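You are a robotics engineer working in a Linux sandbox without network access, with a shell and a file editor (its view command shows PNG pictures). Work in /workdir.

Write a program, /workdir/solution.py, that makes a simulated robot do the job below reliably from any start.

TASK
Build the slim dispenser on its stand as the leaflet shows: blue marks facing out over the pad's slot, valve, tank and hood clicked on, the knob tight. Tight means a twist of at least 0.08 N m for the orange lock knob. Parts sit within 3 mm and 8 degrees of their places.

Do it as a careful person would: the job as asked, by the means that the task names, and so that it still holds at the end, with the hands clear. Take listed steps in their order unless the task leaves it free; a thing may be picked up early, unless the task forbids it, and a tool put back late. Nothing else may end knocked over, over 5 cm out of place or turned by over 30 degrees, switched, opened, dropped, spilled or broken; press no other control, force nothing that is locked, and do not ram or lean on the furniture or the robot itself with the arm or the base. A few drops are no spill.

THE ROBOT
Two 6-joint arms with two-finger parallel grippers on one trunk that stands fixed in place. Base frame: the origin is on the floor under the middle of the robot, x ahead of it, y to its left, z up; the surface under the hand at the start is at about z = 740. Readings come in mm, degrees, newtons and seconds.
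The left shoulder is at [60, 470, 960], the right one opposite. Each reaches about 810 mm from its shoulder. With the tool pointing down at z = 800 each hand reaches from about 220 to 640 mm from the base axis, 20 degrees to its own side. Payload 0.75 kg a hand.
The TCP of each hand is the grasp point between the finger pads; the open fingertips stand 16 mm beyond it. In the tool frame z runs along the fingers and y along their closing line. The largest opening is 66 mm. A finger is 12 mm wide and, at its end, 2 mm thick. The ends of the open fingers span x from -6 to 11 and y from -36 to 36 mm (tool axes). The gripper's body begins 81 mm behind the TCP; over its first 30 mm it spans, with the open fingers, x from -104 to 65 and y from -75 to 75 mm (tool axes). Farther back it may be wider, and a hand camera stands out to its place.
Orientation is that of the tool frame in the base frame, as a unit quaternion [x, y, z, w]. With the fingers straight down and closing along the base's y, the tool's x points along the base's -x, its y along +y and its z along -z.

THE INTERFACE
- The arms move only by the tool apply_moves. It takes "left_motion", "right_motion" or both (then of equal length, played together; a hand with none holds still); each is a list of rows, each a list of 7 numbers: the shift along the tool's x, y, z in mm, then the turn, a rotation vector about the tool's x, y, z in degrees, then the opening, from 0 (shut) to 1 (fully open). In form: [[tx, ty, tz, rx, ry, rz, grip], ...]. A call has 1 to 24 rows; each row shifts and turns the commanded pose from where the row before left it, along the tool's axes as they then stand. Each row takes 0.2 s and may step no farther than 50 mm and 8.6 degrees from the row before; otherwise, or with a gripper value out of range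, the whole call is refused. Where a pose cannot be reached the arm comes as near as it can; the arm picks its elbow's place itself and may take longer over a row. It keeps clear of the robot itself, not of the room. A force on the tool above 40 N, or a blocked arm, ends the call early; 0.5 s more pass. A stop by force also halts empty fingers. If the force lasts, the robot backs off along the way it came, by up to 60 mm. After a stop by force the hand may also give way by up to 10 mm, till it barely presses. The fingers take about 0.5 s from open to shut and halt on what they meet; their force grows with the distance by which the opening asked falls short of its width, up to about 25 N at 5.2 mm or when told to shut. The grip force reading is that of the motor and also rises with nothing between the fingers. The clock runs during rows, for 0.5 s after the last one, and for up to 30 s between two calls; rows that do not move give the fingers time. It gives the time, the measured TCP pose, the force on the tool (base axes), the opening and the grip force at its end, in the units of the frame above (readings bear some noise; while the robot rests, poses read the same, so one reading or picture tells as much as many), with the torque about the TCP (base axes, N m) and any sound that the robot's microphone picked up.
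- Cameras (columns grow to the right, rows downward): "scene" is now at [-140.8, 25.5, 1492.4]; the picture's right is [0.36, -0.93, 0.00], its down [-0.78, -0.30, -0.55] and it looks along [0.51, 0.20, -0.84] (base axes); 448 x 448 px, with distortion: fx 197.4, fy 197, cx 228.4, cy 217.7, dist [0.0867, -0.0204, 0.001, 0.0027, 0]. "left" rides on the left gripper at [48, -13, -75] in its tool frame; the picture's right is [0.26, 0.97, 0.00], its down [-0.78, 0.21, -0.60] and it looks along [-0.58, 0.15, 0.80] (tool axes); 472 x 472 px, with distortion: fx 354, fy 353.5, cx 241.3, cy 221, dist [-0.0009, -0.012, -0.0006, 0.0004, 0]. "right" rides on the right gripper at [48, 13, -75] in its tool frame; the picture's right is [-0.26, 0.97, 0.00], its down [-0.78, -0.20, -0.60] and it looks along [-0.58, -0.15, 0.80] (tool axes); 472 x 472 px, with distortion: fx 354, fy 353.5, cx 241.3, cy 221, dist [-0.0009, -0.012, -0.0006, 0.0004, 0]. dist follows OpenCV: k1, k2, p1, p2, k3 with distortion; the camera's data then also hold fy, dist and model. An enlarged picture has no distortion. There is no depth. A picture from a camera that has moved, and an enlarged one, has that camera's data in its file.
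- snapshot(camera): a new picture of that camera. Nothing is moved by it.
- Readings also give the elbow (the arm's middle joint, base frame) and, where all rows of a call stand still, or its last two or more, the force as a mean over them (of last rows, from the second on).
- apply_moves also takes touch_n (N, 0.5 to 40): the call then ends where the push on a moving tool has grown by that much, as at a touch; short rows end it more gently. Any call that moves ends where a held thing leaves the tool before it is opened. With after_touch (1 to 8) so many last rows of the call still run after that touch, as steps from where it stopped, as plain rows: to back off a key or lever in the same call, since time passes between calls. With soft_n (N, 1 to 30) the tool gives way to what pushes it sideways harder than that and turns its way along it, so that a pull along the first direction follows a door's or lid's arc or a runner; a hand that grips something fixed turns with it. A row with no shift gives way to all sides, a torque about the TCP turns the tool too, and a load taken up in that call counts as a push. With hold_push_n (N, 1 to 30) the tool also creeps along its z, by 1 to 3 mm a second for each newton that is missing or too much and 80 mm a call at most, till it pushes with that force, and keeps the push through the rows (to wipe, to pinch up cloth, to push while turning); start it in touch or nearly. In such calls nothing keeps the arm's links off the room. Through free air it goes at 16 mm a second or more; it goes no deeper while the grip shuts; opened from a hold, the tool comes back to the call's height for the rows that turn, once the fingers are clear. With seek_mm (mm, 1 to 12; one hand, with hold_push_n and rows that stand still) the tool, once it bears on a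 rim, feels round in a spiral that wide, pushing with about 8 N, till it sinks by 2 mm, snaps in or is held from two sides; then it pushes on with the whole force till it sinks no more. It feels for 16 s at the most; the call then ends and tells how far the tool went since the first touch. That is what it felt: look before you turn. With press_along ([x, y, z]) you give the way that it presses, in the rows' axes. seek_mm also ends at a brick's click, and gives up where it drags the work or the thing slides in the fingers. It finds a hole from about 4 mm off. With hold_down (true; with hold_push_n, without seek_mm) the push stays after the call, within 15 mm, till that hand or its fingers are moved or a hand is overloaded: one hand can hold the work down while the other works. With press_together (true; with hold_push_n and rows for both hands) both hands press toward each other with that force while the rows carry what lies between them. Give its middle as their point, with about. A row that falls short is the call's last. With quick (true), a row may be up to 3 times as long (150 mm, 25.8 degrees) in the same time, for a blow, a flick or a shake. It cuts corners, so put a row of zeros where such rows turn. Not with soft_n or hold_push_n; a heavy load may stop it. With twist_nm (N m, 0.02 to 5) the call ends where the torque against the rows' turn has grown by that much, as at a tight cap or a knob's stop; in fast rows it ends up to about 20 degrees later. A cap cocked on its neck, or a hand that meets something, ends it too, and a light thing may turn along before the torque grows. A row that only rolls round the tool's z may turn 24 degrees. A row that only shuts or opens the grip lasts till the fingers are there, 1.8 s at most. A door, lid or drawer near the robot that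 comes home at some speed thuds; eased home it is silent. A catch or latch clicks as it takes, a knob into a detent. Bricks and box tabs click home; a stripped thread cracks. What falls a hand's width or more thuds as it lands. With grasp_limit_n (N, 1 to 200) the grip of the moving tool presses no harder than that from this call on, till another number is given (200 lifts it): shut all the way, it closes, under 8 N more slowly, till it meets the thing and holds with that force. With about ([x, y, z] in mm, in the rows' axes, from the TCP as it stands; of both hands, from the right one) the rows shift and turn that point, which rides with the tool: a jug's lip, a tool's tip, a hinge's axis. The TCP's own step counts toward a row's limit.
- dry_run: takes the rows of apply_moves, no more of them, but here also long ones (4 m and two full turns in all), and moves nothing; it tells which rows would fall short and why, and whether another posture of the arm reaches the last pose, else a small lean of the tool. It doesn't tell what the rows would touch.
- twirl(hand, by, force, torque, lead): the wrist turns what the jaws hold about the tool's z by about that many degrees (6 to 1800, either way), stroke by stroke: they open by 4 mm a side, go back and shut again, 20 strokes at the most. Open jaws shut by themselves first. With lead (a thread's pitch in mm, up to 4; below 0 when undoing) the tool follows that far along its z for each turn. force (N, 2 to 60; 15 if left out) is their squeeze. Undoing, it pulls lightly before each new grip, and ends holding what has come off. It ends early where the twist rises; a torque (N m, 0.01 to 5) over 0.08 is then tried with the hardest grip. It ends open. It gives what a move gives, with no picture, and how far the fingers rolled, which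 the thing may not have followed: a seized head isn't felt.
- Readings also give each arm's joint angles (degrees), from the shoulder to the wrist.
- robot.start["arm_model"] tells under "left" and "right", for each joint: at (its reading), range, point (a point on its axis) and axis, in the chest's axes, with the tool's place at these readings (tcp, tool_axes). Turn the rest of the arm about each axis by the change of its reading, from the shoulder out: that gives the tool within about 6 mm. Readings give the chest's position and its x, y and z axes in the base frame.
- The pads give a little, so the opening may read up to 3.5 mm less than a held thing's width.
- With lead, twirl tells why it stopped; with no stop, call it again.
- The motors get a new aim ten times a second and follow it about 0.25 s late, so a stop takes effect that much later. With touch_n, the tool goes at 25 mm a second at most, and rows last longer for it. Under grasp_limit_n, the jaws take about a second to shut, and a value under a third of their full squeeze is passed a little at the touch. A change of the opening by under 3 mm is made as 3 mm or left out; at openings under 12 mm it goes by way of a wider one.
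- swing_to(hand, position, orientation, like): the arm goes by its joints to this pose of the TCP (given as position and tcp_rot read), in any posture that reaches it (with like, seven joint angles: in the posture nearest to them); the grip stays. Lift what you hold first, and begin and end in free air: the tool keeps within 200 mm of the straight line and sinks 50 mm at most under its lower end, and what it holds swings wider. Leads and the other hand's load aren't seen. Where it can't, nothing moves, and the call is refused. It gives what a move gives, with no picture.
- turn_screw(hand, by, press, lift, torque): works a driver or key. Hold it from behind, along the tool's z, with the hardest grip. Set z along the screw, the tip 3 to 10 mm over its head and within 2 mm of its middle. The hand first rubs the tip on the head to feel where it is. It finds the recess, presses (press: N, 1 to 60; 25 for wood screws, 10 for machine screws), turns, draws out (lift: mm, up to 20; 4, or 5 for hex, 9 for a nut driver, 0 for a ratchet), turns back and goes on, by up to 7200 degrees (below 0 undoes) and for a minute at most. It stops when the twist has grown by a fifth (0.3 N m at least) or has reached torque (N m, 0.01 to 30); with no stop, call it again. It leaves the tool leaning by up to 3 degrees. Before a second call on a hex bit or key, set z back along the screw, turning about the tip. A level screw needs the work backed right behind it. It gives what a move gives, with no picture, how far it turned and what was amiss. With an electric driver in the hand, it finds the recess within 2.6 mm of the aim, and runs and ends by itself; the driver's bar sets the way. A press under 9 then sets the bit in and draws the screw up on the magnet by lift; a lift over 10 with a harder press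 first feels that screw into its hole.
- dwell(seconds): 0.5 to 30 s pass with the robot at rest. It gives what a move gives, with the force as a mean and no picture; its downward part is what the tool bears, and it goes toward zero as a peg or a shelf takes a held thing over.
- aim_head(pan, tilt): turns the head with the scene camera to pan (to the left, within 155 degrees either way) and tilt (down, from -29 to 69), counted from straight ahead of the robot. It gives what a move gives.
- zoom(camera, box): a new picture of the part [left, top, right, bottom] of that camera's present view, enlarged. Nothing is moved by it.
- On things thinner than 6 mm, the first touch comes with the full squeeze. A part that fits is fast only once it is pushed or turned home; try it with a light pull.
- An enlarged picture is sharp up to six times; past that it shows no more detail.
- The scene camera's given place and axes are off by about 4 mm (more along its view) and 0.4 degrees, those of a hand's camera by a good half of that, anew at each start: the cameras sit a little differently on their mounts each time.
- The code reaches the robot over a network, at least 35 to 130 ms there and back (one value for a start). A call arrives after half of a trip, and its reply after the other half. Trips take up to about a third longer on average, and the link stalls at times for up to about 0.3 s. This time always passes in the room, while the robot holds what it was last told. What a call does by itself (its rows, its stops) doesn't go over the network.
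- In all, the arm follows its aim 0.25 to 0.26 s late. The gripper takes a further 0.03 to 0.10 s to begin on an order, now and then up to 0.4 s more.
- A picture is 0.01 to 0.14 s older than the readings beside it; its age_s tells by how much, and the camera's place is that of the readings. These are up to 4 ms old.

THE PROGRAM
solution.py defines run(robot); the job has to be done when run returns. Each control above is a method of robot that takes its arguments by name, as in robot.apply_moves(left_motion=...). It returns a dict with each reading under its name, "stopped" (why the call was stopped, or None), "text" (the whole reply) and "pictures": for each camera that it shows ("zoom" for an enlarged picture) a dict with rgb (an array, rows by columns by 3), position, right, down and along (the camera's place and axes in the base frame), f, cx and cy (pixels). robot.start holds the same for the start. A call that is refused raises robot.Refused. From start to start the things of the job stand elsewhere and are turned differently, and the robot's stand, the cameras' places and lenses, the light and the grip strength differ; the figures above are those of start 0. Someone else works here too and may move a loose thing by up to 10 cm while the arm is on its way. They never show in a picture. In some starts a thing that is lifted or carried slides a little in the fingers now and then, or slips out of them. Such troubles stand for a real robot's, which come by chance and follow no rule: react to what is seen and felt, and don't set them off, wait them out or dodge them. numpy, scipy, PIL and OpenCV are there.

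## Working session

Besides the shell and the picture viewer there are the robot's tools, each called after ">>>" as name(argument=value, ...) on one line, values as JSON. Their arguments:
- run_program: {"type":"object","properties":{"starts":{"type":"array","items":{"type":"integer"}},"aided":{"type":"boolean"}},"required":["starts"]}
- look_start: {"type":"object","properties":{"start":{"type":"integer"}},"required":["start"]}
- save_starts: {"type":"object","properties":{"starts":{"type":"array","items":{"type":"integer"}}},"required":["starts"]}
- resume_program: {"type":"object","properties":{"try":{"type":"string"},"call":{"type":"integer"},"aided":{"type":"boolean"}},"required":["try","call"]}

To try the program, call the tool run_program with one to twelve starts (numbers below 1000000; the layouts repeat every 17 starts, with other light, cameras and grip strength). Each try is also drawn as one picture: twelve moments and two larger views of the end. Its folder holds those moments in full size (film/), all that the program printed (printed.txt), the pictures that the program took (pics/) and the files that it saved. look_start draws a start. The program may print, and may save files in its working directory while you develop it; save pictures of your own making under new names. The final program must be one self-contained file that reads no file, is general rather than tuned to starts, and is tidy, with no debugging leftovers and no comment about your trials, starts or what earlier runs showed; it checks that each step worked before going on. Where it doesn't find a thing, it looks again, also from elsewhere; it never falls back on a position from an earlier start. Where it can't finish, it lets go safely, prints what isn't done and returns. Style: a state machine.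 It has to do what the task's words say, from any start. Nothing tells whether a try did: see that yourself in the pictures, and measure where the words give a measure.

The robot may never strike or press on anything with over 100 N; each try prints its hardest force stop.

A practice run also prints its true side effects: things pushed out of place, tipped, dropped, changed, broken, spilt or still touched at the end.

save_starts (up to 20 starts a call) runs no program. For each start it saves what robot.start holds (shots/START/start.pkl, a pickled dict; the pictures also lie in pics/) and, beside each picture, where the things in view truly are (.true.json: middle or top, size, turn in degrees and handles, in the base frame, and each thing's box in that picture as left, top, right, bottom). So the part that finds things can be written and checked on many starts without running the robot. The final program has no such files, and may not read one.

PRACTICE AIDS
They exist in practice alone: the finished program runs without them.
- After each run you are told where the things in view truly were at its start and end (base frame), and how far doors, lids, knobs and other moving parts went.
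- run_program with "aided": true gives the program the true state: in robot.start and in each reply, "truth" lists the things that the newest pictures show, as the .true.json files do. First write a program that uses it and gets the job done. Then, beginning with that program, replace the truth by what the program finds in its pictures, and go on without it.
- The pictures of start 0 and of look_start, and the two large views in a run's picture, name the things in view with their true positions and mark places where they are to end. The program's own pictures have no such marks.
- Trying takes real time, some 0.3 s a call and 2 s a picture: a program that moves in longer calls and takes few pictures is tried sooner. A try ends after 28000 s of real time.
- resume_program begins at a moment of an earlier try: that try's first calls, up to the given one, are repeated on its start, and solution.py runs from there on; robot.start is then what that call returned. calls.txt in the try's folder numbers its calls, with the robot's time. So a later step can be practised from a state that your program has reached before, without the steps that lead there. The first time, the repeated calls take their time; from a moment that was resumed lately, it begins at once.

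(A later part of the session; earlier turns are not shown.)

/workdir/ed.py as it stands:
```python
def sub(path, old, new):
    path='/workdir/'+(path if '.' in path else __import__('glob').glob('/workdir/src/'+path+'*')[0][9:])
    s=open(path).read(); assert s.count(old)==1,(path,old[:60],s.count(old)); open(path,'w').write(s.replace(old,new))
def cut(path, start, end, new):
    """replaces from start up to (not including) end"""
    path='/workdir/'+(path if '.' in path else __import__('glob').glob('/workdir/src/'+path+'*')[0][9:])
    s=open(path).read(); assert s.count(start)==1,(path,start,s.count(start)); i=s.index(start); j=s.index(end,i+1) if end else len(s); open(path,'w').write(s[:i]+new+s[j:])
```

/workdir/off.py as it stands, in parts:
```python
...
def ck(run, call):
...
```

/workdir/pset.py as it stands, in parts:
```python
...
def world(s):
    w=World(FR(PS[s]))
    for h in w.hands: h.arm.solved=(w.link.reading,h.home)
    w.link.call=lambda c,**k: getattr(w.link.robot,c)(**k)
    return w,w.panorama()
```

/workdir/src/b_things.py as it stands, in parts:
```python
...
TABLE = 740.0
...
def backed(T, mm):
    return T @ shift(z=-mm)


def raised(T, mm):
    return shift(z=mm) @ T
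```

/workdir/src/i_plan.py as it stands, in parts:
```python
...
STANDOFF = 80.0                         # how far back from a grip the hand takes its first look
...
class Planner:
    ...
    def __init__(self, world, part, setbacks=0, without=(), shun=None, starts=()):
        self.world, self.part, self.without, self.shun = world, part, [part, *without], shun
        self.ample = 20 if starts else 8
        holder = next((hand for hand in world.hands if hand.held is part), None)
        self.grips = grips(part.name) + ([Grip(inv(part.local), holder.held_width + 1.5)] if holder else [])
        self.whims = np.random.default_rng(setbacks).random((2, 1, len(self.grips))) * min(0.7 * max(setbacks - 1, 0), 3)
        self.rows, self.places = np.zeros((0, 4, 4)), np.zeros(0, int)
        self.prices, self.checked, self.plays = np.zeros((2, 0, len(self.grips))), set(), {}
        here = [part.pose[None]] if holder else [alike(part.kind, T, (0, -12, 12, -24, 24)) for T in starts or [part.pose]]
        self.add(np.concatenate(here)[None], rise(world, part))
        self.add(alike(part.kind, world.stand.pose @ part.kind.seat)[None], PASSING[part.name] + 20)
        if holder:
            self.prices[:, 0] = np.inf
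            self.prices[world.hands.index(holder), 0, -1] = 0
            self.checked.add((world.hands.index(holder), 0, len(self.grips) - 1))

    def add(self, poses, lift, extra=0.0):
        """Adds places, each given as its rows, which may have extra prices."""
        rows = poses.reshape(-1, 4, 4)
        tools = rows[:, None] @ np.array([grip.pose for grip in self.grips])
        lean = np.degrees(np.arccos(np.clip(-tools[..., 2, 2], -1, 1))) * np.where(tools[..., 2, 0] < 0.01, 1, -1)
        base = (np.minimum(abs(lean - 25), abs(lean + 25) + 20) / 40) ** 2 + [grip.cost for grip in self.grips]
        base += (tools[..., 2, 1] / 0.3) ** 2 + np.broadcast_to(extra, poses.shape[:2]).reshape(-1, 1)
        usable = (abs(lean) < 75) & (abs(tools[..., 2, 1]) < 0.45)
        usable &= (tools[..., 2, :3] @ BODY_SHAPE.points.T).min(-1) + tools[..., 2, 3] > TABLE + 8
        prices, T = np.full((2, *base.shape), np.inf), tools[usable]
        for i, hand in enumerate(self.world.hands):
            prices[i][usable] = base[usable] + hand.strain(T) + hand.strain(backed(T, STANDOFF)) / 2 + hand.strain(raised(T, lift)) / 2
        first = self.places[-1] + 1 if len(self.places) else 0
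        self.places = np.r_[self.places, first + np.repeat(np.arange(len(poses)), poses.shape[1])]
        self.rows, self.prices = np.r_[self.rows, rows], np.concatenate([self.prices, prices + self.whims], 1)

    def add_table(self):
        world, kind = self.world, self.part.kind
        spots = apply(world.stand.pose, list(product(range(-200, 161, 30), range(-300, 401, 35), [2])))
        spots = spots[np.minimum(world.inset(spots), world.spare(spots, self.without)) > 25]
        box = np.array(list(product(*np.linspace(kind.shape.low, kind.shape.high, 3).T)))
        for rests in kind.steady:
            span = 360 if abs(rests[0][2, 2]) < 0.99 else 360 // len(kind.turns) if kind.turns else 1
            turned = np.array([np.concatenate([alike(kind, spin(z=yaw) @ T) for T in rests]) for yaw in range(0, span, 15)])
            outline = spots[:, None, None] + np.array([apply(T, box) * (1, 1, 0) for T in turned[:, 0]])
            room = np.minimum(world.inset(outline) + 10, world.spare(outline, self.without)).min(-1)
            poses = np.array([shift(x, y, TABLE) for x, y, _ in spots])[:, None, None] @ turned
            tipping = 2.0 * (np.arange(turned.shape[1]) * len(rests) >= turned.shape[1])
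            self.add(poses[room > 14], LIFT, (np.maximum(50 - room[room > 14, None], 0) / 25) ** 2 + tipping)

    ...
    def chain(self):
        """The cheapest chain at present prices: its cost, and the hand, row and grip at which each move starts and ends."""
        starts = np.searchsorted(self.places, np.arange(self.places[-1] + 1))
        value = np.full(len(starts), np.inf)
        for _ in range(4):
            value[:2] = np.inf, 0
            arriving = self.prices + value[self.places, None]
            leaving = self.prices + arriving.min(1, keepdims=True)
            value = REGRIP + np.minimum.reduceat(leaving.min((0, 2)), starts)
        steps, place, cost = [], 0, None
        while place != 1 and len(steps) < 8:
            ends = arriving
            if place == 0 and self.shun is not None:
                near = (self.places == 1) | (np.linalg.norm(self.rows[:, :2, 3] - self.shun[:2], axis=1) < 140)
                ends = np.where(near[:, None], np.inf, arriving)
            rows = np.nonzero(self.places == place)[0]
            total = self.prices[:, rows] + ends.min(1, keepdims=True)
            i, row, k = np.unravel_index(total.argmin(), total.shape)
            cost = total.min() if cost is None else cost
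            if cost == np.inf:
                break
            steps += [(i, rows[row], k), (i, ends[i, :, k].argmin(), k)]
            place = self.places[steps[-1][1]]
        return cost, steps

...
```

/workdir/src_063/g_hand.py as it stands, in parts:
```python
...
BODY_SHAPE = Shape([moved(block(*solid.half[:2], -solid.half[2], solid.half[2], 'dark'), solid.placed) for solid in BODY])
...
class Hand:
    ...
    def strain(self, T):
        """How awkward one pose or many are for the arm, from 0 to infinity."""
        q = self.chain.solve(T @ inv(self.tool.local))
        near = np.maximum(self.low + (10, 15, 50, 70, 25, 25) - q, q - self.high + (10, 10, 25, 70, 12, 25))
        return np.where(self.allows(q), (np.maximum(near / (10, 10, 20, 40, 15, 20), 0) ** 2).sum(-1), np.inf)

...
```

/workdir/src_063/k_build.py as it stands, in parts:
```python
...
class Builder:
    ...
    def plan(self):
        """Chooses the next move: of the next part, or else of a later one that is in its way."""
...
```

```bash
cd /workdir; cat src/h_world.py
```

```text
# --------------------------------------------------------------------------- the bench as the robot knows it

SEEN = 0.45                             # a fit with this score confirms a thing where it was expected
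FOUND = 0.55                            # and with this one a thing that was searched for, or one that is easily mistaken
MISTAKABLE = ('stand', 'pad')
SLIDING = np.diag([7, 1, 7, 2, 8, 2]) ** 2              # how a part may shift between the pads, in the tool's axes
TRUNK = Solid((200, 700), 0, 828, (-28, 0))


class World:
    def __init__(self, robot):
        self.link, self.belief = Link(robot), Belief()
        self.hands = [Hand(self.link, self.belief, side) for side in ('left', 'right')]
        kinds = dict(FIXTURES, **PARTS, neighbour=NEIGHBOUR)
        self.things = {name: Thing(self.belief, name, kind) for name, kind in kinds.items()}
        self.stand = self.things['stand']
        self.head = self.outline = None

    def other(self, hand):
        return self.hands[hand is self.hands[0]]

    def known(self, without=()):
        return [thing for thing in self.things.values() if thing.found and thing not in without]

    def blockers(self, lens_frame, without=()):
        return [(thing.shape, thing.pose) for thing in self.known(without)] + [
            blocker for hand in self.hands for blocker in hand.blockers(lens_frame is hand.camera)]

    # ----------------------------------------------------------------------- looking

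    def doubt(self, thing, camera):
        """By how many mm a thing may lie off where a camera expects it."""
        return np.sqrt(np.linalg.eigvalsh(self.belief.between(thing, camera, thing.middle)[1][:3, :3])[-1])

    def match(self, view, frame, shape, blockers, doubt, guesses=()):
        """The best fit of a shape near to where its frame is believed to be, or to other guesses. It counts in its
        favour that much of the shape shows and in the right colours, and against it that it lies far off."""
        T, middle = frame.pose, apply(frame.pose, shape.middle)
        cover = 2 * self.belief.between(frame, view.frame, middle)[1] + doubt
        reach = 3 * np.sqrt(np.linalg.eigvalsh(cover[:3, :3])[-1])
        fits = [Fit(view, shape, T, cover, T, blockers, (12, 8, 6, 4, 2, 2))]
        for guess in [T, *guesses]:
            sight = apply(guess, shape.middle) - view.eye
            for _, ray in slide(view, shape, guess, reach, blockers, 3 if guess is T else 1):
                aside = np.linalg.norm(np.cross(ray, unit(apply(fits[0].pose, shape.middle) - view.eye))) * view.f
                if aside > 3 or guess is not T:
                    start = pose(ray * np.linalg.norm(sight) - sight) @ guess
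                    fits.append(Fit(view, shape, start, cover, T, blockers, (9, 6, 4, 3, 2, 2)))

        def evidence(fit):
            step = change(shape, T, fit.pose)
            support = (fit.edges * (0.3 + 0.7 * fit.paint) - 0.25) * np.sqrt(fit.share_seen + 0.01)
            return support - 0.004 * step @ np.linalg.solve(cover, step)

        return max(fits, key=evidence)

    def rematch(self, view, part, blockers, fit):
        """A better fit of a held part, if there is one that has it slid or tipped between the pads."""
        tool, ray = part.parent.pose, unit(part.middle - view.eye)
        ways = lever(part.middle - apply(tool, TIP)) @ np.kron(np.eye(2), tool[:3, :3])
        guesses = [changed(part.shape, part.pose, np.r_[ray * mm, 0, 0, 0] + ways[:, 4] * degrees)
                   for mm in (-6, 0, 6, 12, 18) for degrees in (-8, 0, 8)]
        slid = self.match(view, part, part.shape, blockers, ways @ SLIDING @ ways.T, guesses)
        if slid.likeness < max(fit.likeness + 0.08, FOUND) or slid.share_seen < 0.6 * fit.share_seen or slid.paint < fit.paint - 0.1:
            return fit
        part.loosen(ways @ SLIDING @ ways.T, part.middle)
        return slid

    def observe(self, view, thing):
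        """Measures a thing in a view. True where it shows, False where it is missing, None where one can't tell."""
        blockers = self.blockers(view.frame, [thing])
        trace = Trace(view, thing.shape, thing.pose, blockers)
        enough = 0.04 if self.doubt(thing, view.frame) < 2.5 else 0.15
        if trace.share_seen < enough or len(trace.points) < 18:
            return None
        fit = self.match(view, thing, thing.shape, blockers, spread(0.5, 0.5))
        in_hand = any(hand.held is thing and hand.camera is view.frame for hand in self.hands)
        if in_hand and fit.likeness < max(FOUND, thing.scores.get(view.frame, 0) - 0.1):
            fit = self.rematch(view, thing, blockers, fit)
        if fit.likeness < (FOUND if thing.name in MISTAKABLE else SEEN) or fit.share_seen < 0.8 * enough:
            missing = trace.share_seen > 0.5 or (in_hand and fit.likeness < 0.35)
            thing.misses += missing
            return False if missing else None
        thing.misses, thing.scores[view.frame] = 0, fit.likeness
        self.belief.absorb(thing, view, thing.shape, fit)
        self.check_way(view, thing, blockers, fit)
        return True

    def check_way(self, view, thing, blockers, fit):
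        """Settles which way round a thing lies, where its outline leaves that open."""
        if thing.sure < 1 and thing.name in MARKS:
            self.check_mark(view, thing, blockers)
        if thing.sure < 1 and thing.name in WAISTS and view.frame is not self.head.frame:
            self.check_ends(view, thing, blockers, fit)

    def check_ends(self, view, thing, blockers, fit):
        """Turns the idea of a thing end for end where, over all close views so far, it fits better so."""
        starts = [fit.pose @ shift(z=2 * WAISTS[thing.name] + mm) @ spin(x=180) for mm in (-1.5, 0, 1.5)]
        other = max((Fit(view, thing.shape, T, spread(1.5, 3.0), blockers=blockers, reaches=(14, 10, 6, 4, 2, 2)) for T in starts), key=merit)
        if min(other.share_seen, fit.share_seen) > 0.5:
            thing.sure += 3 * (fit.likeness - other.likeness)
        if thing.sure < -0.1:
            thing.sure = -thing.sure
            thing.put(other.pose, spread(2.0, 2.0), thing.parent)

    def check_mark(self, view, thing, blockers):
        """Turns the idea of a thing round where its blue mark proves to be on the other side. Glare can hide a mark,
        so one that has been seen is not doubted again."""
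        blue, squarely = [], unit(thing.middle - view.eye) @ thing.pose[:3, 0] > 0.3
        for T in (thing.pose, thing.pose @ spin(z=180)):
            points = apply(T, MARKS[thing.name])
            uv = view.project(points)[0]
            seen = view.within(uv) & ~blocked(view.eye, points, blockers) & (unit(points[0] - view.eye) @ T[:3, 0] > 0.12)
            blue.append(agreement(view.colours(uv[seen]), 'blue', 1.0).mean() if seen.sum() > 4 else np.nan)
        thing.sure = float(blue[0] > 0.6 or blue[1] > 0.6)
        if (blue[0] < 0.1 and squarely) or blue[1] > 0.6:
            thing.put(thing.pose @ spin(z=180), spread(2.0, 2.0), thing.parent)

    def look(self, lens, things, focus=None):
        """Takes a picture of the things, or of the points in focus, and measures them in it, the best seen first."""
        for hand in self.hands:
            hand.drift()
        margin = 4 + 2.5 * max(self.doubt(thing, lens.frame) for thing in things)
        view = lens.view(np.concatenate([thing.corners for thing in things]) if focus is None else focus, margin)
        shown = {t: len(Trace(view, t.shape, t.pose, self.blockers(view.frame, [t]), 8.0).points) for t in things}
        seen = {thing: self.observe(view, thing) for thing in sorted(things, key=shown.get, reverse=True)}
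        return seen[things[0]]

    def gauge(self, hand):
        """Finds how the hand's camera sits, from where the fingers show in it."""
        for width in (24, 60):
            hand.arm.set_opening(width)
            shape = finger_shape(hand.width)
            view = hand.lens.view(apply(hand.pose, shape.points[shape.points[:, 2] > -22]), 8)
            fit = self.match(view, hand.tool, shape, (), spread(0.5, 0.5))
            if fit.likeness > SEEN:
                self.belief.absorb(hand.tool, view, shape, fit)

    # ----------------------------------------------------------------------- finding things

    def panorama(self, pan=6):
        """A sharp picture of the whole bench from the head."""
        if self.head is None:
            self.link.call('aim_head', pan=pan, tilt=48)
            picture = self.link.snapshot('scene')
            frame = Frame(self.belief, camera_of(picture), None, np.diag([3, 3, 6, 0.35, 0.35, 0.35]) ** 2)
            self.head = Lens(self.link, 'scene', picture, frame)
        side = self.head.size // 5 + 1
        corners = [np.array([u, v]) * side + self.head.size // 2 for v in (-1, 0) for u in (-1.5, -0.5, 0.5)]
        return View(joined([self.link.zoom('scene', [*c, *(c + side)]) for c in corners]), self.head.frame)

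    def inset(self, places):
        """How far places lie inside the stand's work place or, till the stand is found, inside the bench as it shows."""
        if self.stand.found:
            local = apply(inv(self.stand.pose), places)[..., :2]
            return np.minimum(local - WORK_PLACE[0], WORK_PLACE[1] - local).min(-1)
        along = np.roll(self.outline, -1, axis=0) - self.outline
        inward = along[:, ::-1] * (-1, 1) / np.linalg.norm(along, axis=1)[:, None]
        inward *= np.sign(np.einsum('ij,ij->i', self.outline.mean(0) - self.outline, inward))[:, None]
        inside = (places[..., :2] @ inward.T - np.einsum('ij,ij->i', self.outline, inward)).min(-1)
        return np.minimum(inside, 900 - np.hypot(places[..., 0], places[..., 1]))

    def adopt(self, view, thing, fit, shape=None):
        """Starts a thing anew from a fit that a search gave."""
        if fit is None or merit(fit) < FOUND:
            return False
        thing.put(fit.pose, lying_cover(20.0, 15.0))
        thing.sure = 0.0
        self.belief.absorb(thing, view, shape or thing.shape, fit)
        self.check_way(view, thing, self.blockers(view.frame, [thing]), fit)
        return True

    def seek(self, view, thing, kind=None):
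        """Searches a view for a thing on the free parts of the table that it sees steeply enough, in its usual rest first."""
        def vacant(places):
            steep = view.eye[2] - places[..., 2] > 0.45 * np.linalg.norm(places - view.eye, axis=-1)
            return steep & (np.minimum(self.inset(places), self.spare(places)) > 0)

        kind, blockers = kind or thing.kind, self.blockers(view.frame, [thing])
        fits = hunt(view, kind, kind.rests[:kind.usual], vacant, blockers)[:1]
        if not fits or merit(fits[0]) < CLEAR:
            fits += hunt(view, kind, kind.rests[kind.usual:], vacant, blockers)[:1]
        best = max(fits, key=merit, default=None)
        if self.adopt(view, thing, best, kind.shape) or best is None or merit(best) < 0.25:
            return thing.found
        if self.adopt(view, thing, propped(view, kind.shape, best.pose, blockers), kind.shape):
            thing.loosen(spread(2.0, 2.0), thing.middle)
        return thing.found

    def seek_fixtures(self, view):
        if self.outline is None:
            self.outline = table_outline(view)
        if not self.stand.found:
            if not self.seek(view, self.stand):
                return
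            self.things['neighbour'].put(self.stand.pose, spread(0, 0), self.stand)
        leaflet = self.things['leaflet']
        if not leaflet.found:
            starts = [self.stand.pose @ shift(200) @ spin(z=yaw) for yaw in range(-15, 16, 5)]
            fit = best_placed(view, leaflet.shape, starts, 130, self.blockers(view.frame), (20, 12, 7, 4, 2))
            if fit and fit.score > 0.3:
                leaflet.put(fit.pose, spread(0, 0), self.stand)
        for name, stored in STORED.items():
            fixture = self.things[name]
            if not fixture.found and self.seek(view, fixture, loaded(name)):
                for part, T in stored.items():
                    self.things[part].put(fixture.pose @ T, spread(0.5, 1.0), fixture)

    def seek_on_seat(self, view, part):
        part.put(self.stand.pose @ part.kind.seat, spread(2.5, 2.0), self.stand)
        fit = self.match(view, part, part.shape, self.blockers(view.frame, [part]), spread(0.5, 0.5))
        part.found = merit(fit) > FOUND
        if part.found:
            self.belief.absorb(part, view, part.shape, fit)
        return part.found

    def credible(self, lens, part):
        """Whether a find also shows clearly in a closer look, and lies where there is room for it."""
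        if not self.look(lens, [part]) or part.scores[lens.frame] < FOUND:
            return False
        points = apply(part.pose, part.kind.surface)
        return part.parent is self.stand or min(self.spare(points, [part]).min(), self.inset(points).min()) > -4

    def search(self, view, names, due=None):
        """Checks these parts in a view and searches it for those that are not where they were. The one that is due
        may also be on its seat."""
        self.seek_fixtures(view)
        parts = sorted((self.things[name] for name in names), key=lambda part: -part.shape.radius)
        for part in parts:
            part.found = part.found and self.observe(view, part) is not False
        for part in parts:
            if self.stand.found and not part.found and not (part is due and self.seek_on_seat(view, part)):
                self.seek(view, part)

    # ----------------------------------------------------------------------- keeping clear

    def spare(self, points, without=(), needs=0.0):
        """The room that each point has to spare from the things on the bench, counted up to 50 mm."""
        flat = points.reshape(-1, 3)
        least = np.full(len(flat), 50.0) + needs
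        for thing in self.known(without):
            near = np.nonzero(np.linalg.norm(flat - thing.middle, axis=1) < thing.shape.radius + least + 5)[0]
            for solid in thing.kind.solids if len(near) else ():
                least[near] = np.minimum(least[near], solid.distance(thing.pose, flat[near]))
        return (least - needs).reshape(points.shape[:-1])

    def clearance(self, hand, q, width, without=(), load=np.zeros((0, 3)), other_at=None):
        """Room to spare round an arm in a posture, with a load given as points in the tool's frame."""
        T = hand.at(q)
        points, needs = gripper_points(width)
        centres, radii = hand.spheres(q)
        points, needs = np.r_[apply(T, np.r_[points, load]), centres[5:12]], np.r_[needs, np.zeros(len(load)), radii[5:12]]
        spare = min(self.spare(points, without, needs).min(), (points[:, 2] - needs).min() - TABLE)
        other = self.other(hand)
        far_centres, far_radii = other.spheres(other.q if other_at is None else other_at)
        apart = (np.linalg.norm(centres[:, None] - far_centres, axis=2) - radii[:, None] - far_radii).min() - 15
        base = apply(T, gripper_points(width)[0]) - hand.chain.shoulder
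        own = np.hypot(np.hypot(base[:, 0], base[:, 1]), np.maximum(base[:, 2], 0)).min() - 125
        return min(spare, apart, own, (TRUNK.distance(np.eye(4), points) - needs).min())

    def room(self, hand):
        """Room to spare round an arm and its load where they are."""
        return self.clearance(hand, hand.q, hand.width, [hand.held], hand.load())

    def route(self, hand, goal):
        """Postures that lead to the goal, by the shortest of the ways with ample room, or else with less."""
        start, without, load = hand.q, [hand.held], hand.load()
        ends = [(hand.at(q)[:3, 3], self.clearance(hand, q, hand.width, without, load)) for q in (start, goal)]

        def passable(a, b, room, leeway):
            shares = np.linspace(0, 1, 2 * len(hand.arm.sweep(a, b, 50.0)) + 1)[1:]
            for share in sorted(shares, key=lambda s: s * 7 % 1):
                q = a + share * (b - a)
                wanted = min([room] + [spare - leeway + 0.15 * np.linalg.norm(hand.at(q)[:3, 3] - at) for at, spare in ends])
                if self.clearance(hand, q, hand.width, without, load) < wanted:
                    return False
            return True

        def over(q):
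            T = hand.at(q)
            inward = unit((hand.chain.shoulder - T[:3, 3]) * (1, 1, 0))
            lifted = [hand.posture(pose(inward * back + UP * up) @ T) for up in (40, 90, 150, 230, 300) for back in (0, 0.4 * up, up)]
            return [q] + [p for p in lifted + [hand.posture(backed(T, 60))] if p is not None]

        def length(postures):
            return sum(np.abs((b - a) * (1, 1.5, 1, 0.2, 0.3, 0.1)).sum() for a, b in zip(postures, postures[1:]))

        ways = sorted(([start, a, *via, b, goal] for a in over(start) for b in over(goal) for via in ([], [hand.home])), key=length)
        for room, leeway in ((18, 1.5), (10, 3), (4, 6)):
            legs = {}
            for way in ways:
                pairs = [(a, b) for a, b in zip(way, way[1:]) if a is not b]
                for a, b in sorted(pairs, key=lambda pair: (legs.get((id(pair[0]), id(pair[1])), True), length(pair))):
                    if (id(a), id(b)) not in legs:
                        legs[id(a), id(b)] = passable(a, b, room, leeway)
                    if not legs[id(a), id(b)]:
                        break
                else:
                    return [b for _, b in pairs]
        raise Setback('no clear way for the %s arm' % hand.side)

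    def travel(self, hand, T, check=None):
        goal = hand.posture(T)
        if goal is None:
            raise Setback('a pose lies out of reach')
        hand.swing(self.route(hand, goal), check)

    def park(self, hand):
        if np.abs(hand.q - hand.home).max() > 8:
            hand.swing(self.route(hand, hand.home))
```

```bash
cd /workdir; cat hook.py off.py mk.sh st.sh sm.sh; cat ed.py; free -m; ls runs | tail -5; df -h . | tail -1
```

```text
# ---- development hook
import time as _time, os as _os, traceback as _tb
from PIL import Image as _Image
np.set_printoptions(suppress=True, precision=1, linewidth=200)
_LOG = open('log.txt', 'w'); _N = [0]; _B = [None]; _SH = []; _SB = []
def log(*a):
    print(*a, file=_LOG, flush=True)
def _rel(th):
    w = _B[0].world
    if th.name not in PARTS or not w.stand.found: return ''
    E = inv(w.stand.pose @ th.kind.seat) @ th.pose
    s = f' seat{E[:3,3]} {turn_of(E)}' if np.linalg.norm(E[:3, 3]) < 100 else f' at{th.middle}'
    if isinstance(th.parent, Frame) and any(th.parent is h.tool for h in w.hands) and _B[0].move:
        G = th.local @ _B[0].move.grip.pose
        s += f' inhand{apply(G, TIP) - TIP} {turn_of(G)}'
    return s
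_match = World.match
def _m(self, view, frame, shape, blockers, *doubt):
    T0 = frame.pose; fit = _match(self, view, frame, shape, blockers, *doubt)
    view.items = getattr(view, 'items', []) + [(shape, fit.pose, blockers, fit.likeness)]
    view.note = f'{getattr(frame, "name", "fingers")} s={fit.likeness:.2f} p={fit.paint:.2f} v={fit.share_seen:.2f} d={change(shape, T0, fit.pose)}'
    if not hasattr(frame, 'name'): log('     ', view.note)
    return fit
World.match = _m
_obs = World.observe
def _o(self, view, th):
    view.note = th.name; r = _obs(self, view, th); log('     ', getattr(view, 'n', ''), r, view.note, _rel(th)); return r
World.observe = _o
def _flush():
    while _SH:
        view = _SH.pop(0); sc = 1.0 if view.size[0] < 600 else 0.7
        im = cv2.resize(np.clip(255 * (view.rgb / 255.) ** 0.75, 0, 255).astype(np.uint8), None, fx=sc, fy=sc)
        for uv, score in getattr(view, 'dots', []):
            for u, v in (uv + .5) * sc - .5: cv2.circle(im, (int(u * 16), int(v * 16)), 9, (0, 255, 0) if score > SEEN else (255, 0, 255), -1, cv2.LINE_AA, 4)
        if view.who != 'scene': im = np.ascontiguousarray(im[::-1, ::-1])
        cv2.putText(im, f'{view.n} {view.who[0]} {view.state}', (4, 16), 0, .55, (255, 255, 0), 1, cv2.LINE_AA)
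        _Image.fromarray(im).save(f'v{view.n:03d}.jpg', quality=88)
_m2 = World.match
def _m3(self, view, frame, shape, blockers, *doubt):
    fit = _m2(self, view, frame, shape, blockers, *doubt)
    view.dots = getattr(view, 'dots', []) + [(Trace(view, shape, fit.pose, blockers, 5.0).uv, fit.likeness)]
    return fit
World.match = _m3
_adopt = World.adopt
def _ad(self, view, thing, fit, *a):
    if fit: view.dots = getattr(view, 'dots', []) + [(Trace(view, thing.shape, fit.pose, (), 5.0).uv, merit(fit) - FOUND + SEEN)]
    r = _adopt(self, view, thing, fit, *a); log('      seek', thing.name, r, fit and (round(merit(fit), 2), apply(fit.pose, thing.shape.middle), fit.pose[:3, 2])); return r
World.adopt = _ad
def _tag(view, who):
    _flush(); _N[0] += 1; view.n, view.who, view.state = _N[0], who, _B[0].now; _SH.append(view); return view
_view = Lens.view
Lens.view = lambda self, *a, **k: _tag(_view(self, *a, **k), self.name)
_pano = World.panorama
World.panorama = lambda self, *a, **k: _tag(_pano(self, *a, **k), 'scene')
def _hoodrel():
    b = _B[0]
    if b.now not in ('align', 'insert') or b.part.name != 'hood': return ''
    E = inv(b.seat()) @ b.part.pose
    return f'HOOD {E[0,3]:.2f} {E[1,3]:.2f} {E[2,3]:.2f} {wrap(heading(E[:3,0]), 180):.2f}'
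_call = Link.call; _C = [0]
def _c(self, control, **k):
    r = _call(self, control, **k); _C[0] += 1
    side = 'left' if 'left_motion' in k else 'right' if 'right_motion' in k else None
    if side:
        arm = next(h.arm for h in _B[0].world.hands if h.side == side)
        snd = [l for l in r['text'].split('\n') if l.startswith(('sound', 'heard')) or 'click' in l or 'thud' in l or 'crack' in l]
        log(f"  t{r['t']:.0f} {side[0]}{len(k[side + '_motion'])} at{arm.read[:3,3]} lag{twist_between(arm.read, arm.aim)} F{arm.force} w{arm.width}", f'M{arm.reading("moment")[2]:.2f}' if _B[0].now in ('run_down', 'tighten') else '', {a: b for a, b in k.items() if 'motion' not in a} or '', r['stopped'] or '', *snd, _hoodrel())
    return r
Link.call = _c
def _wrap(name):
    f = getattr(Builder, name)
    def g(self):
        self.now = name; m = self.move; self.__dict__.pop('wake', None)
        if name not in ('wake', 'grasp', 'lift', 'click', 'release') and not (name == 'run_down' and len(self.heights) % 4): _save(self, name)
        log(name.upper(), *((m.part.name, m.hand.side, m.grip.width, round(angle((m.start @ m.grip.pose)[:3,2], -UP)), round(m.cost, 1), 'seat' if m.seats else 'shove' if len(m.path) else f'aside{m.goal[:3,3]}') if m and name in ('approach', 'align', 'set_down') else (self.part.name, np.array(self.offset()), self.link.snaps, self.link.pops) if name in ('run_down', 'press', 'verify', 'release', 'insert', 'click') else (np.array(self.offset()), self.drag, np.round(self.twists[-1:], 2).tolist()) if name == 'tighten' else ()), f'cpu{_time.process_time():.0f} #{_CALLS[0]}')
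        try: return f(self)
        except (Setback, self.refusal) as e: log('SETBACK', e); _SB.append(f'{name}:{str(e)[:60]}'); raise
    g.__name__ = name
    setattr(Builder, name, g)
for _n in [n for n in 'wake survey scout plan approach shove grasp lift carry align insert click wind run_down tighten set_down release verify press recover let_go'.split() if hasattr(Builder, n)]: _wrap(_n)
import pickle as _pk
_REC = []; _Z = [0]
_zoom = Link.zoom
_TR = {}
def _truth(r):
    for l in r['text'].split('\n'):
        if l.startswith('heard'): log('   ZOOM', l)
    t = r.get('truth') or []
    t = t.get('things', []) if isinstance(t, dict) else t
    out = ''
    for th in t:
        for key in ('body', 'hood', 'knob', 'valve'):
            if key in th['name'] and 'centre' in th:
                v = (*map(int, th['centre']), th.get('tilt'), *([int(th['yaw'])] if key == 'knob' else []))
                if _TR.get(key) != v: _TR[key] = v; out += f' {key}{v}'
    if out: log('   TRUE', out)
def _z(self, camera, box):
    _Z[0] += 1; r = self.robot.zoom(camera=camera, box=[int(round(v)) for v in box]); _truth(r); return r['pictures']['zoom']
Link.zoom = _z
_m4 = World.match
def _m5(self, view, frame, shape, blockers, *doubt):
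    fit = _m4(self, view, frame, shape, blockers, *doubt)
    if getattr(view, 'who', 'scene') != 'scene' and hasattr(frame, 'name'):
        names = {id(t.shape): n for n, t in self.things.items()}; names[id(BODY_SHAPE)] = 'BODY'; names[id(LIMB_SHAPE)] = 'LIMB'
        names.update({id(finger_shape(h.width)): h.width for h in self.hands})
        _REC.append(dict(z=_Z[0] - 1, n=view.n, name=frame.name, camera=view.camera, T=fit.pose, like=fit.likeness, seen=fit.share_seen, state=view.state, blockers=[(names[id(s)], T) for s, T in blockers]))
    return fit
World.match = _m5
def main(b): b.run()

class _Stop(BaseException): pass
def until(b, name, part):
    f = getattr(Builder, name)
    def g(self):
        if self.todo[0] == part and (name != 'release' or self.move.seats): raise _Stop
        return f(self)
    setattr(Builder, name, g)
    try: b.run()
    except _Stop: pass
    setattr(Builder, name, f)
_cm = World.check_way
def _cm2(self, view, th, bl, fit):
    T = th.pose; _cm(self, view, th, bl, fit)
    if gap(T, th.pose)[1] > 90: log('      FLIPPED', th.name)
World.check_way = _cm2

_rm = World.rematch
def _rm2(self, view, th, bl, fit):
    note, dots = view.note, list(view.dots); r = _rm(self, view, th, bl, fit)
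    if r is fit: view.note, view.dots = note + ' (rematched)', dots
    else: log('      SLID', th.name, round(fit.likeness, 2), round(r.likeness, 2), change(th.shape, fit.pose, r.pose)); _SB.append(f'slid {th.name} {fit.likeness:.2f}>{r.likeness:.2f} {np.linalg.norm(change(th.shape, fit.pose, r.pose)[:3]):.0f}mm')
    return r
World.rematch = _rm2

# ---- checkpoints for resume_program
_CALLS = [0]
class _Counting:
    def __init__(self, robot): self._r = robot
    def __getattr__(self, n):
        v = getattr(self._r, n)
        if n in ('start', 'Refused') or not callable(v): return v
        def f(*a, **k):
            _CALLS[0] += 1; return v(*a, **k)
        return f
def _shared():
    d = {'K' + n: k for n, k in dict(FIXTURES, **PARTS, neighbour=NEIGHBOUR).items()}
    d.update({'S' + n[1:]: k.shape for n, k in list(d.items())})
    d.update({'C' + n: c for n, c in globals().items() if isinstance(c, type)})
    return d
def _save(b, state):
    ids = {id(v): k for k, v in _shared().items()}
    ids[id(b.world.link.robot)] = 'robot'; ids[id(b.refusal)] = 'refusal'; ids[id(b.link.reading)] = 'reading'
    class P(_pk.Pickler):
        def persistent_id(self, o): return ids.get(id(o))
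        def reducer_override(self, o):
            if 'C' + type(o).__name__ in ids.values() and not isinstance(o, (type, BaseException)):
                return object.__new__, (type(o),), {k: v for k, v in o.__dict__.items() if k not in ('solved', 'trouble')}
            return NotImplemented
    _os.makedirs('ck', exist_ok=True)
    with open(f'ck/{_CALLS[0]:04d}_{state}_{b.todo[0] if b.todo else ""}.pkl', 'wb') as f: P(f).dump(b)
    _pk.dump({k: v for k, v in b.link.reading.items() if k != 'pictures'}, open(f.name.replace('ck/', 'ck/r'), 'wb'))
def load(robot, run, call):
    import glob
    name = sorted(glob.glob(f'/workdir/runs/{run}*/ck/{call:04d}_*'), key=_os.path.getmtime)[-1]
    d = dict(_shared(), robot=robot, refusal=robot.Refused, reading=None)
    class U(_pk.Unpickler):
        def persistent_load(self, k): return d[k]
    b = U(open(name, 'rb')).load(); b.trouble = None; b.__dict__.setdefault('unseen', 0); b.__dict__.setdefault('vain', 0); b.move and b.move.__dict__.setdefault('path', ()); [t.__dict__.setdefault(k, 0) for t in b.world.things.values() for k in ('misses',)]; [t.__dict__.setdefault('sure', float(getattr(t, 'marked', 0))) for t in b.world.things.values()]; [t.__dict__.setdefault('scores', {}) for t in b.world.things.values()]; _CALLS[0] = call
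    b.link.reading = robot.start if 'left_position' in robot.start else robot.dwell(seconds=0.5)
    for h in b.world.hands: h.arm.solved = (None, None)
    return b, name.split('/')[-1][5:].rsplit('_', 1)[0]
RESUME = None
def run(robot):
    robot = _Counting(robot)
    if RESUME:
        b, state = load(robot, *RESUME); _B[0] = b; log('RESUMED', state)
        b.wake = getattr(b, state)
    else:
        b = _B[0] = Builder(robot)
    b.now = ''
    try: main(b)
    except Exception as e: log(_tb.format_exc()); print('EXC', repr(e)[:200])
    print('snaps', b.link.snaps, 'pops', b.link.pops, 'unheard', b.unheard, 'twists', np.round(b.twists, 2).tolist()[-6:], 'strokes', len(b.heights), len(b.twists))
    if _SB: print('SETBACKS', *_SB, sep=' | ')
    _flush(); _pk.dump(_REC, open('fits.pkl', 'wb'))
def tru(b, keys=('body','hood','knob')):
    t = b.link.reading.get('truth') or []
    t = t.get('things', []) if isinstance(t, dict) else t
    return ' '.join(f"{k}:{th['centre'][0]:.0f},{th['centre'][1]:.0f},{th['centre'][2]:.0f}/{th['yaw']:.0f}/{th['tilt']}" for k in keys for th in t if k in th['name'])
_srch = World.search
def _srch2(self, view, names, due=None):
    if getattr(view, 'who', '') == 'scene':
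        for n in PARTS:
            if n not in _B[0].todo:
                th = self.things[n]; bl = self.blockers(view.frame, [th]); tr = Trace(view, th.shape, th.pose, bl)
                if tr.share_seen > 0.5 and len(tr.points) >= 15:
                    f = _match(self, view, th, th.shape, bl, spread(0.5, 0.5)); log('      stock', n, round(tr.share_seen, 2), round(f.likeness, 2))
    return _srch(self, view, names, due)
World.search = _srch2
"""offline access to checkpoints: b = ck('037_start4', call)"""
import os,glob,sys
_src=''.join(open(f).read() for f in sorted(glob.glob('/workdir/src/*.py')))+open('/workdir/hook.py').read().replace("open('log.txt', 'w')","sys.stdout")
exec(compile(_src,'all','exec'))
class _R:
    Refused=RuntimeError
def ck(run, call):
    name=sorted(glob.glob(f'/workdir/runs/{run}*/ck/{call:04d}_*'),key=os.path.getmtime)[-1]
    r=_R(); r.start=_pk.load(open(name.replace('/ck/','/ck/r'),'rb')) if os.path.exists(name.replace('/ck/','/ck/r')) else None
    d=dict(_shared(),robot=r,refusal=r.Refused,reading=None)
    class U(_pk.Unpickler):
        def persistent_load(self,k): return d[k]
    b=U(open(name,'rb')).load(); _B[0]=b; b.link.reading=r.start
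    for h in b.world.hands: h.arm.solved=(b.link.reading, h.home) if r.start is None else (None,None)
    return b
import json
def pic(run,n):
    f=glob.glob(f'/workdir/runs/{run}*/pics/{n:03d}_*.png')[0]; d=json.load(open(f[:-3]+'json'))
    d['rgb']=np.array(_Image.open(f).convert('RGB')); return d
def pano(b,run,n): return View(joined([pic(run,k) for k in range(n,n+6)]),b.world.head.frame)
_Image.Image.save0=_Image.Image.save
#!/bin/bash
# mk.sh [extra files]: builds solution.py with the development hook
cat src/*.py hook.py "$@" > solution.py && python -m py_compile solution.py
#!/bin/bash
# st.sh run: the sequence of states in one line
for r in runs/$1*; do echo -n "$r: "; grep "^\(APPROACH\|ALIGN\|SET_DOWN\|SETBACK\|SCOUT\|RECOVER\|Trace\)\|FLIPPED" $r/log.txt | sed 's/ cpu.*//; s/aside.*/aside/; s/APPROACH/A/; s/ALIGN [a-z]*/=>/; s/SET_DOWN [a-z]*/v/; s/left/L/; s/right/R/; s/ seat//' | cut -c1-70 | tr '\n' ';'; echo; done
#!/bin/bash
# sm.sh RUN from-pattern to-pattern: states, sounds and truth between two patterns
grep "^[A-Z]\|heard\|TRUE" runs/$1*/log.txt | sed 's/ cpu[0-9]*//; s/lag.*heard/heard/' | cut -c1-110 | awk "/$2/{f=1} f{print} f&&/$3/{exit}"
def sub(path, old, new):
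    path='/workdir/'+(path if '.' in path else __import__('glob').glob('/workdir/src/'+path+'*')[0][9:])
    s=open(path).read(); assert s.count(old)==1,(path,old[:60],s.count(old)); open(path,'w').write(s.replace(old,new))
def cut(path, start, end, new):
    """replaces from start up to (not including) end"""
    path='/workdir/'+(path if '.' in path else __import__('glob').glob('/workdir/src/'+path+'*')[0][9:])
    s=open(path).read(); assert s.count(start)==1,(path,start,s.count(start)); i=s.index(start); j=s.index(end,i+1) if end else len(s); open(path,'w').write(s[:i]+new+s[j:])
               total        used        free      shared  buff/cache   available
Mem:            3984         404        3063          13         788        3580
Swap:              0           0           0
064_start76
064_start77
064_start78
064_start79
064_start80
/dev/vda        252G  9.2G   73G  12% /
```

```bash
cd /workdir; tail -12 runs/064_start73/log.txt | cut -c1-200; cat runs/064_start73/printed.txt | tail; ls runs/064_start73; tail -3 runs/064_start73/calls.txt
cat > t50.py <<'E'
from off import *
import time,resource
b=ck('064_start73',392)
t=time.process_time()
try: print(b.plan())
except Setback as e: print(e)
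print(time.process_time()-t, resource.getrusage(resource.RUSAGE_SELF).ru_maxrss/1000)
E
timeout 500 python t50.py
```

```text
      154 True tank s=0.68 p=0.94 v=0.39 d=[-0.1  0.3 -0.2 -0.2 -0.  -0.1]  seat[-0.5  0.4  0.4] [ 0.3  0.2 -0.1]
      154 True strainer s=0.72 p=0.67 v=0.60 d=[-0.1 -0.2  0.   0.2  0.3  0.1]  seat[ 0.4 -0.7 -0.2] [  0.1   0.1 -14.6]
      154 None stand 
SURVEY cpu74 #384
  t403 l19 at[ 287.3  481.9 1051.5] lag[-1.6  1.1  2.1  1.3  0.3  0.5] F[1.1 0.1 1.4] w53.8    
  t408 r20 at[ 293.7 -465.2 1052. ] lag[-1.9 -3.8  1.3 -1.2  0.2 -0.8] F[1.5 0.8 1.1] w58.9    
      stock tank 0.68 0.63
      stock pad 0.78 0.85
      stock strainer 0.63 0.9
      155 True hood s=0.84 p=1.00 v=1.00 d=[ 0.1  0.1 -0.2 -0.1  0.2  0. ]  at[409.5 365.  756.9]
      155 True knob s=0.80 p=1.00 v=1.00 d=[-0.   0.  -0.  -0.  -0.   0.1]  at[515.6  96.1 747. ]
PLAN cpu75 #392
calls.txt
ck
film
film.png
log.txt
pics
printed.txt
solution.py
v001.jpg
v002.jpg
v003.jpg
v004.jpg
v005.jpg
v006.jpg
v007.jpg
v008.jpg
v009.jpg
v010.jpg
v011.jpg
v012.jpg
v013.jpg
v014.jpg
v015.jpg
v016.jpg
v017.jpg
v018.jpg
v019.jpg
v020.jpg
v021.jpg
v022.jpg
v023.jpg
v024.jpg
v025.jpg
v026.jpg
v027.jpg
v028.jpg
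v029.jpg
v030.jpg
v031.jpg
v032.jpg
v033.jpg
v034.jpg
v035.jpg
v036.jpg
v037.jpg
v038.jpg
v039.jpg
v040.jpg
v041.jpg
v042.jpg
v043.jpg
v044.jpg
v045.jpg
v046.jpg
v047.jpg
v048.jpg
v049.jpg
v050.jpg
v051.jpg
v052.jpg
v053.jpg
v054.jpg
v055.jpg
v056.jpg
v057.jpg
v058.jpg
v059.jpg
v060.jpg
v061.jpg
v062.jpg
v063.jpg
v064.jpg
v065.jpg
v066.jpg
v067.jpg
v068.jpg
v069.jpg
v070.jpg
v071.jpg
v072.jpg
v073.jpg
v074.jpg
v075.jpg
v076.jpg
v077.jpg
v078.jpg
v079.jpg
v080.jpg
v081.jpg
v082.jpg
v083.jpg
v084.jpg
v085.jpg
v086.jpg
v087.jpg
v088.jpg
v089.jpg
v090.jpg
v091.jpg
v092.jpg
v093.jpg
v094.jpg
v095.jpg
v096.jpg
v097.jpg
v098.jpg
v099.jpg
v100.jpg
v101.jpg
v102.jpg
v103.jpg
v104.jpg
v105.jpg
v106.jpg
v107.jpg
v108.jpg
v109.jpg
v110.jpg
v111.jpg
v112.jpg
v113.jpg
v114.jpg
v115.jpg
v116.jpg
v117.jpg
v118.jpg
v119.jpg
v120.jpg
v121.jpg
v122.jpg
v123.jpg
v124.jpg
v125.jpg
v126.jpg
v127.jpg
v128.jpg
v129.jpg
v130.jpg
v131.jpg
v132.jpg
v133.jpg
v134.jpg
v135.jpg
v136.jpg
v137.jpg
v138.jpg
v139.jpg
v140.jpg
v141.jpg
v142.jpg
v143.jpg
v144.jpg
v145.jpg
v146.jpg
v147.jpg
v148.jpg
v149.jpg
v150.jpg
v151.jpg
v152.jpg
v153.jpg
v154.jpg
390 408.1 s zoom
391 408.1 s zoom
392 408.2 s zoom
PLAN cpu1 #0
<bound method _wrap.<locals>.g of <off.Builder object at 0x7f837c56de80>>
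3.7693946479999996 1013.804
```

```bash
cd /workdir; cat runs/064_start73/printed.txt | head; python - <<'E'
from ed import *
cut('i','    def add(self, poses, lift, extra=0.0):','    def add_table(self):','''    def add(self, poses, lift, extra=0.0):
        """Adds places, each given as its rows, which may have extra prices."""
        rows, first = poses.reshape(-1, 4, 4), self.places[-1] + 1 if len(self.places) else 0
        prices = np.concatenate([self.awkwardness(rows[i:i + 500], lift) for i in range(0, len(rows), 500)], 1)
        prices += self.whims + np.broadcast_to(extra, poses.shape[:2]).reshape(-1, 1)
        self.places = np.r_[self.places, first + np.repeat(np.arange(len(poses)), poses.shape[1])]
        self.rows, self.prices = np.r_[self.rows, rows], np.concatenate([self.prices, prices], 1)

    def awkwardness(self, rows, lift):
        """The price of each hand at each of these rows with each grip, whatever else is on the table."""
        tools = rows[:, None] @ np.array([grip.pose for grip in self.grips])
        lean = np.degrees(np.arccos(np.clip(-tools[..., 2, 2], -1, 1))) * np.where(tools[..., 2, 0] < 0.01, 1, -1)
        base = (np.minimum(abs(lean - 25), abs(lean + 25) + 20) / 40) ** 2 + [grip.cost for grip in self.grips]
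        base += (tools[..., 2, 1] / 0.3) ** 2
        usable = (abs(lean) < 75) & (abs(tools[..., 2, 1]) < 0.45)
        usable[usable] = (tools[usable][:, 2, :3] @ BODY_SHAPE.points.T).min(-1) + tools[usable][:, 2, 3] > TABLE + 8
        prices, T = np.full((2, *base.shape), np.inf, np.float32), tools[usable]
        for i, hand in enumerate(self.world.hands):
            prices[i][usable] = base[usable] + hand.strain(T) + hand.strain(backed(T, STANDOFF)) / 2 + hand.strain(raised(T, lift)) / 2
        return prices

''')
sub('i',"np.zeros((2, 0, len(self.grips))), set(), {}","np.zeros((2, 0, len(self.grips)), np.float32), set(), {}")
sub('i',"value = np.full(len(starts), np.inf)","value = np.full(len(starts), np.inf, np.float32)")
E
cat > t50.py <<'E'
from off import *
import time,resource
b=ck('064_start73',392)
print(resource.getrusage(resource.RUSAGE_SELF).ru_maxrss/1000)
t=time.process_time()
try: b.plan(); print(b.move.cost,b.move.seats,b.move.grip.width)
except Setback as e: print(e)
print(time.process_time()-t, resource.getrusage(resource.RUSAGE_SELF).ru_maxrss/1000)
E
timeout 500 python t50.py; grep -n "def add_table" -A16 src/i_plan.py | tail -3
```

```text
86.336
PLAN cpu1 #0
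6.698774 False 56
3.7130594990000003 141.148
133-    def tightness(self, i, row, k):
134-        """The price of the room that a hand has at a row, coming and going with its fingers open."""
135-        hand, grip = self.world.hands[i], self.grips[k]
```

```bash
cd /workdir; for s in 71 74 76 72; do ./st.sh 064_start$s | cut -c1-900; done
```

```text
runs/064_start71: A nozzle R 24 35 0.3;=> R 23.9 36 0.3;A pump R 28 35 0.3;=> R 27.9 35 0.3;A valve R 22 35 0.3;=> R 21.9 36 0.2;A tank L 59 20 10.2 aside;SETBACK the fingers missed the tank;RECOVER;A tank L 59 20 10.3 aside;SETBACK the tank slipped;RECOVER;SCOUT;SETBACK the tank is nowhere to be seen;RECOVER;SCOUT;SETBACK the tank is nowhere to be seen;RECOVER;SCOUT;SETBACK the tank is nowhere to be seen;RECOVER;SCOUT;SETBACK the tank is nowhere to be seen;RECOVER;SCOUT;SETBACK the tank is nowhere to be seen;RECOVER;SCOUT;SETBACK the tank is nowhere to be seen;RECOVER;SCOUT;SETBACK the tank is nowhere to be seen;RECOVER;SCOUT;SETBACK the tank is nowhere to be seen;RECOVER;
runs/064_start74: A nozzle L 24 25 0.0;=> L 24.1 25 0.0;A pump L 28 25 0.1;=> L 28.0 25 0.0;A valve R 22 35 0.7;=> R 21.8 35 0.7;A tank L 59 20 7.7 aside;SETBACK the fingers missed the tank;RECOVER;A tank L 59 20 7.7 aside;SETBACK the tank slipped;RECOVER;SCOUT;SETBACK the tank is nowhere to be seen;RECOVER;SCOUT;SETBACK the tank is nowhere to be seen;RECOVER;SCOUT;SETBACK the tank is nowhere to be seen;RECOVER;SCOUT;SETBACK the tank is nowhere to be seen;RECOVER;SCOUT;SETBACK the tank is nowhere to be seen;RECOVER;SCOUT;SETBACK the tank is nowhere to be seen;RECOVER;SCOUT;SETBACK the tank is nowhere to be seen;RECOVER;SCOUT;SETBACK the tank is nowhere to be seen;RECOVER;
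runs/064_start76: A nozzle R 24 35 1.0;=> R 24.4 35 0.7;A pump L 28 25 0.0;=> L 27.7 25 0.0;A valve R 22 34 0.6;=> R 22.1 36 0.5;A tank L 30 20 4.7 shove;A tank R 59 20 5.7;SETBACK the fingers missed the tank;RECOVER;A tank R 59 35 5.9;=> R 60.0 36 1.6;SETBACK the tank is not on its;RECOVER;A tank L 59 35 4.8;SETBACK the fingers missed the tank;RECOVER;A tank L 59 35 4.5;=> L 59.7 35 1.5;A pad L 46 54 3.0;=> L 46.4 54 1.1;A strainer L 40.6 25 0.0;=> L 40.6 25 0.0;A hood L 56 25 0.0;=> L 56.3 25 0.0;=> L 56.3 25 0.0;A knob L 26.6 25 0.0;=> L 27.3 25 0.0;
runs/064_start72: SCOUT;A nozzle L 24 9 6.4 aside;SETBACK the nozzle is not where it was;RECOVER;SCOUT;A nozzle R 24 41 0.6;SETBACK the nozzle is not where it was;RECOVER;SCOUT;A nozzle R 24 55 1.4;=> R 23.9 55 0.6;A pump L 28 35 0.1;=> L 27.9 35 0.1;A valve R 22 35 0.4;=> R 22.0 35 0.3;A tank L 59 35 7.1 aside;v L 59.6 35 4.6 aside;A tank L 56 25 0.0;SETBACK the tank slipped;RECOVER;v L 49.7 25 4.0 aside;A tank L 56 26 0.0;SETBACK the tank is not where it was;RECOVER;SCOUT;A tank L 56 25 0.4;=> L 56.9 25 0.0;A pad L 46 55 3.4;=> L 46.4 54 1.1;A strainer L 40.6 25 0.0;=> L 40.4 26 0.0;A hood L 56 15 4.8;=> L 56.3 15 0.6;=> L 56.3 15 0.6;A knob L 26.6 25 0.0;=> L 27.6 26 0.0;
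```

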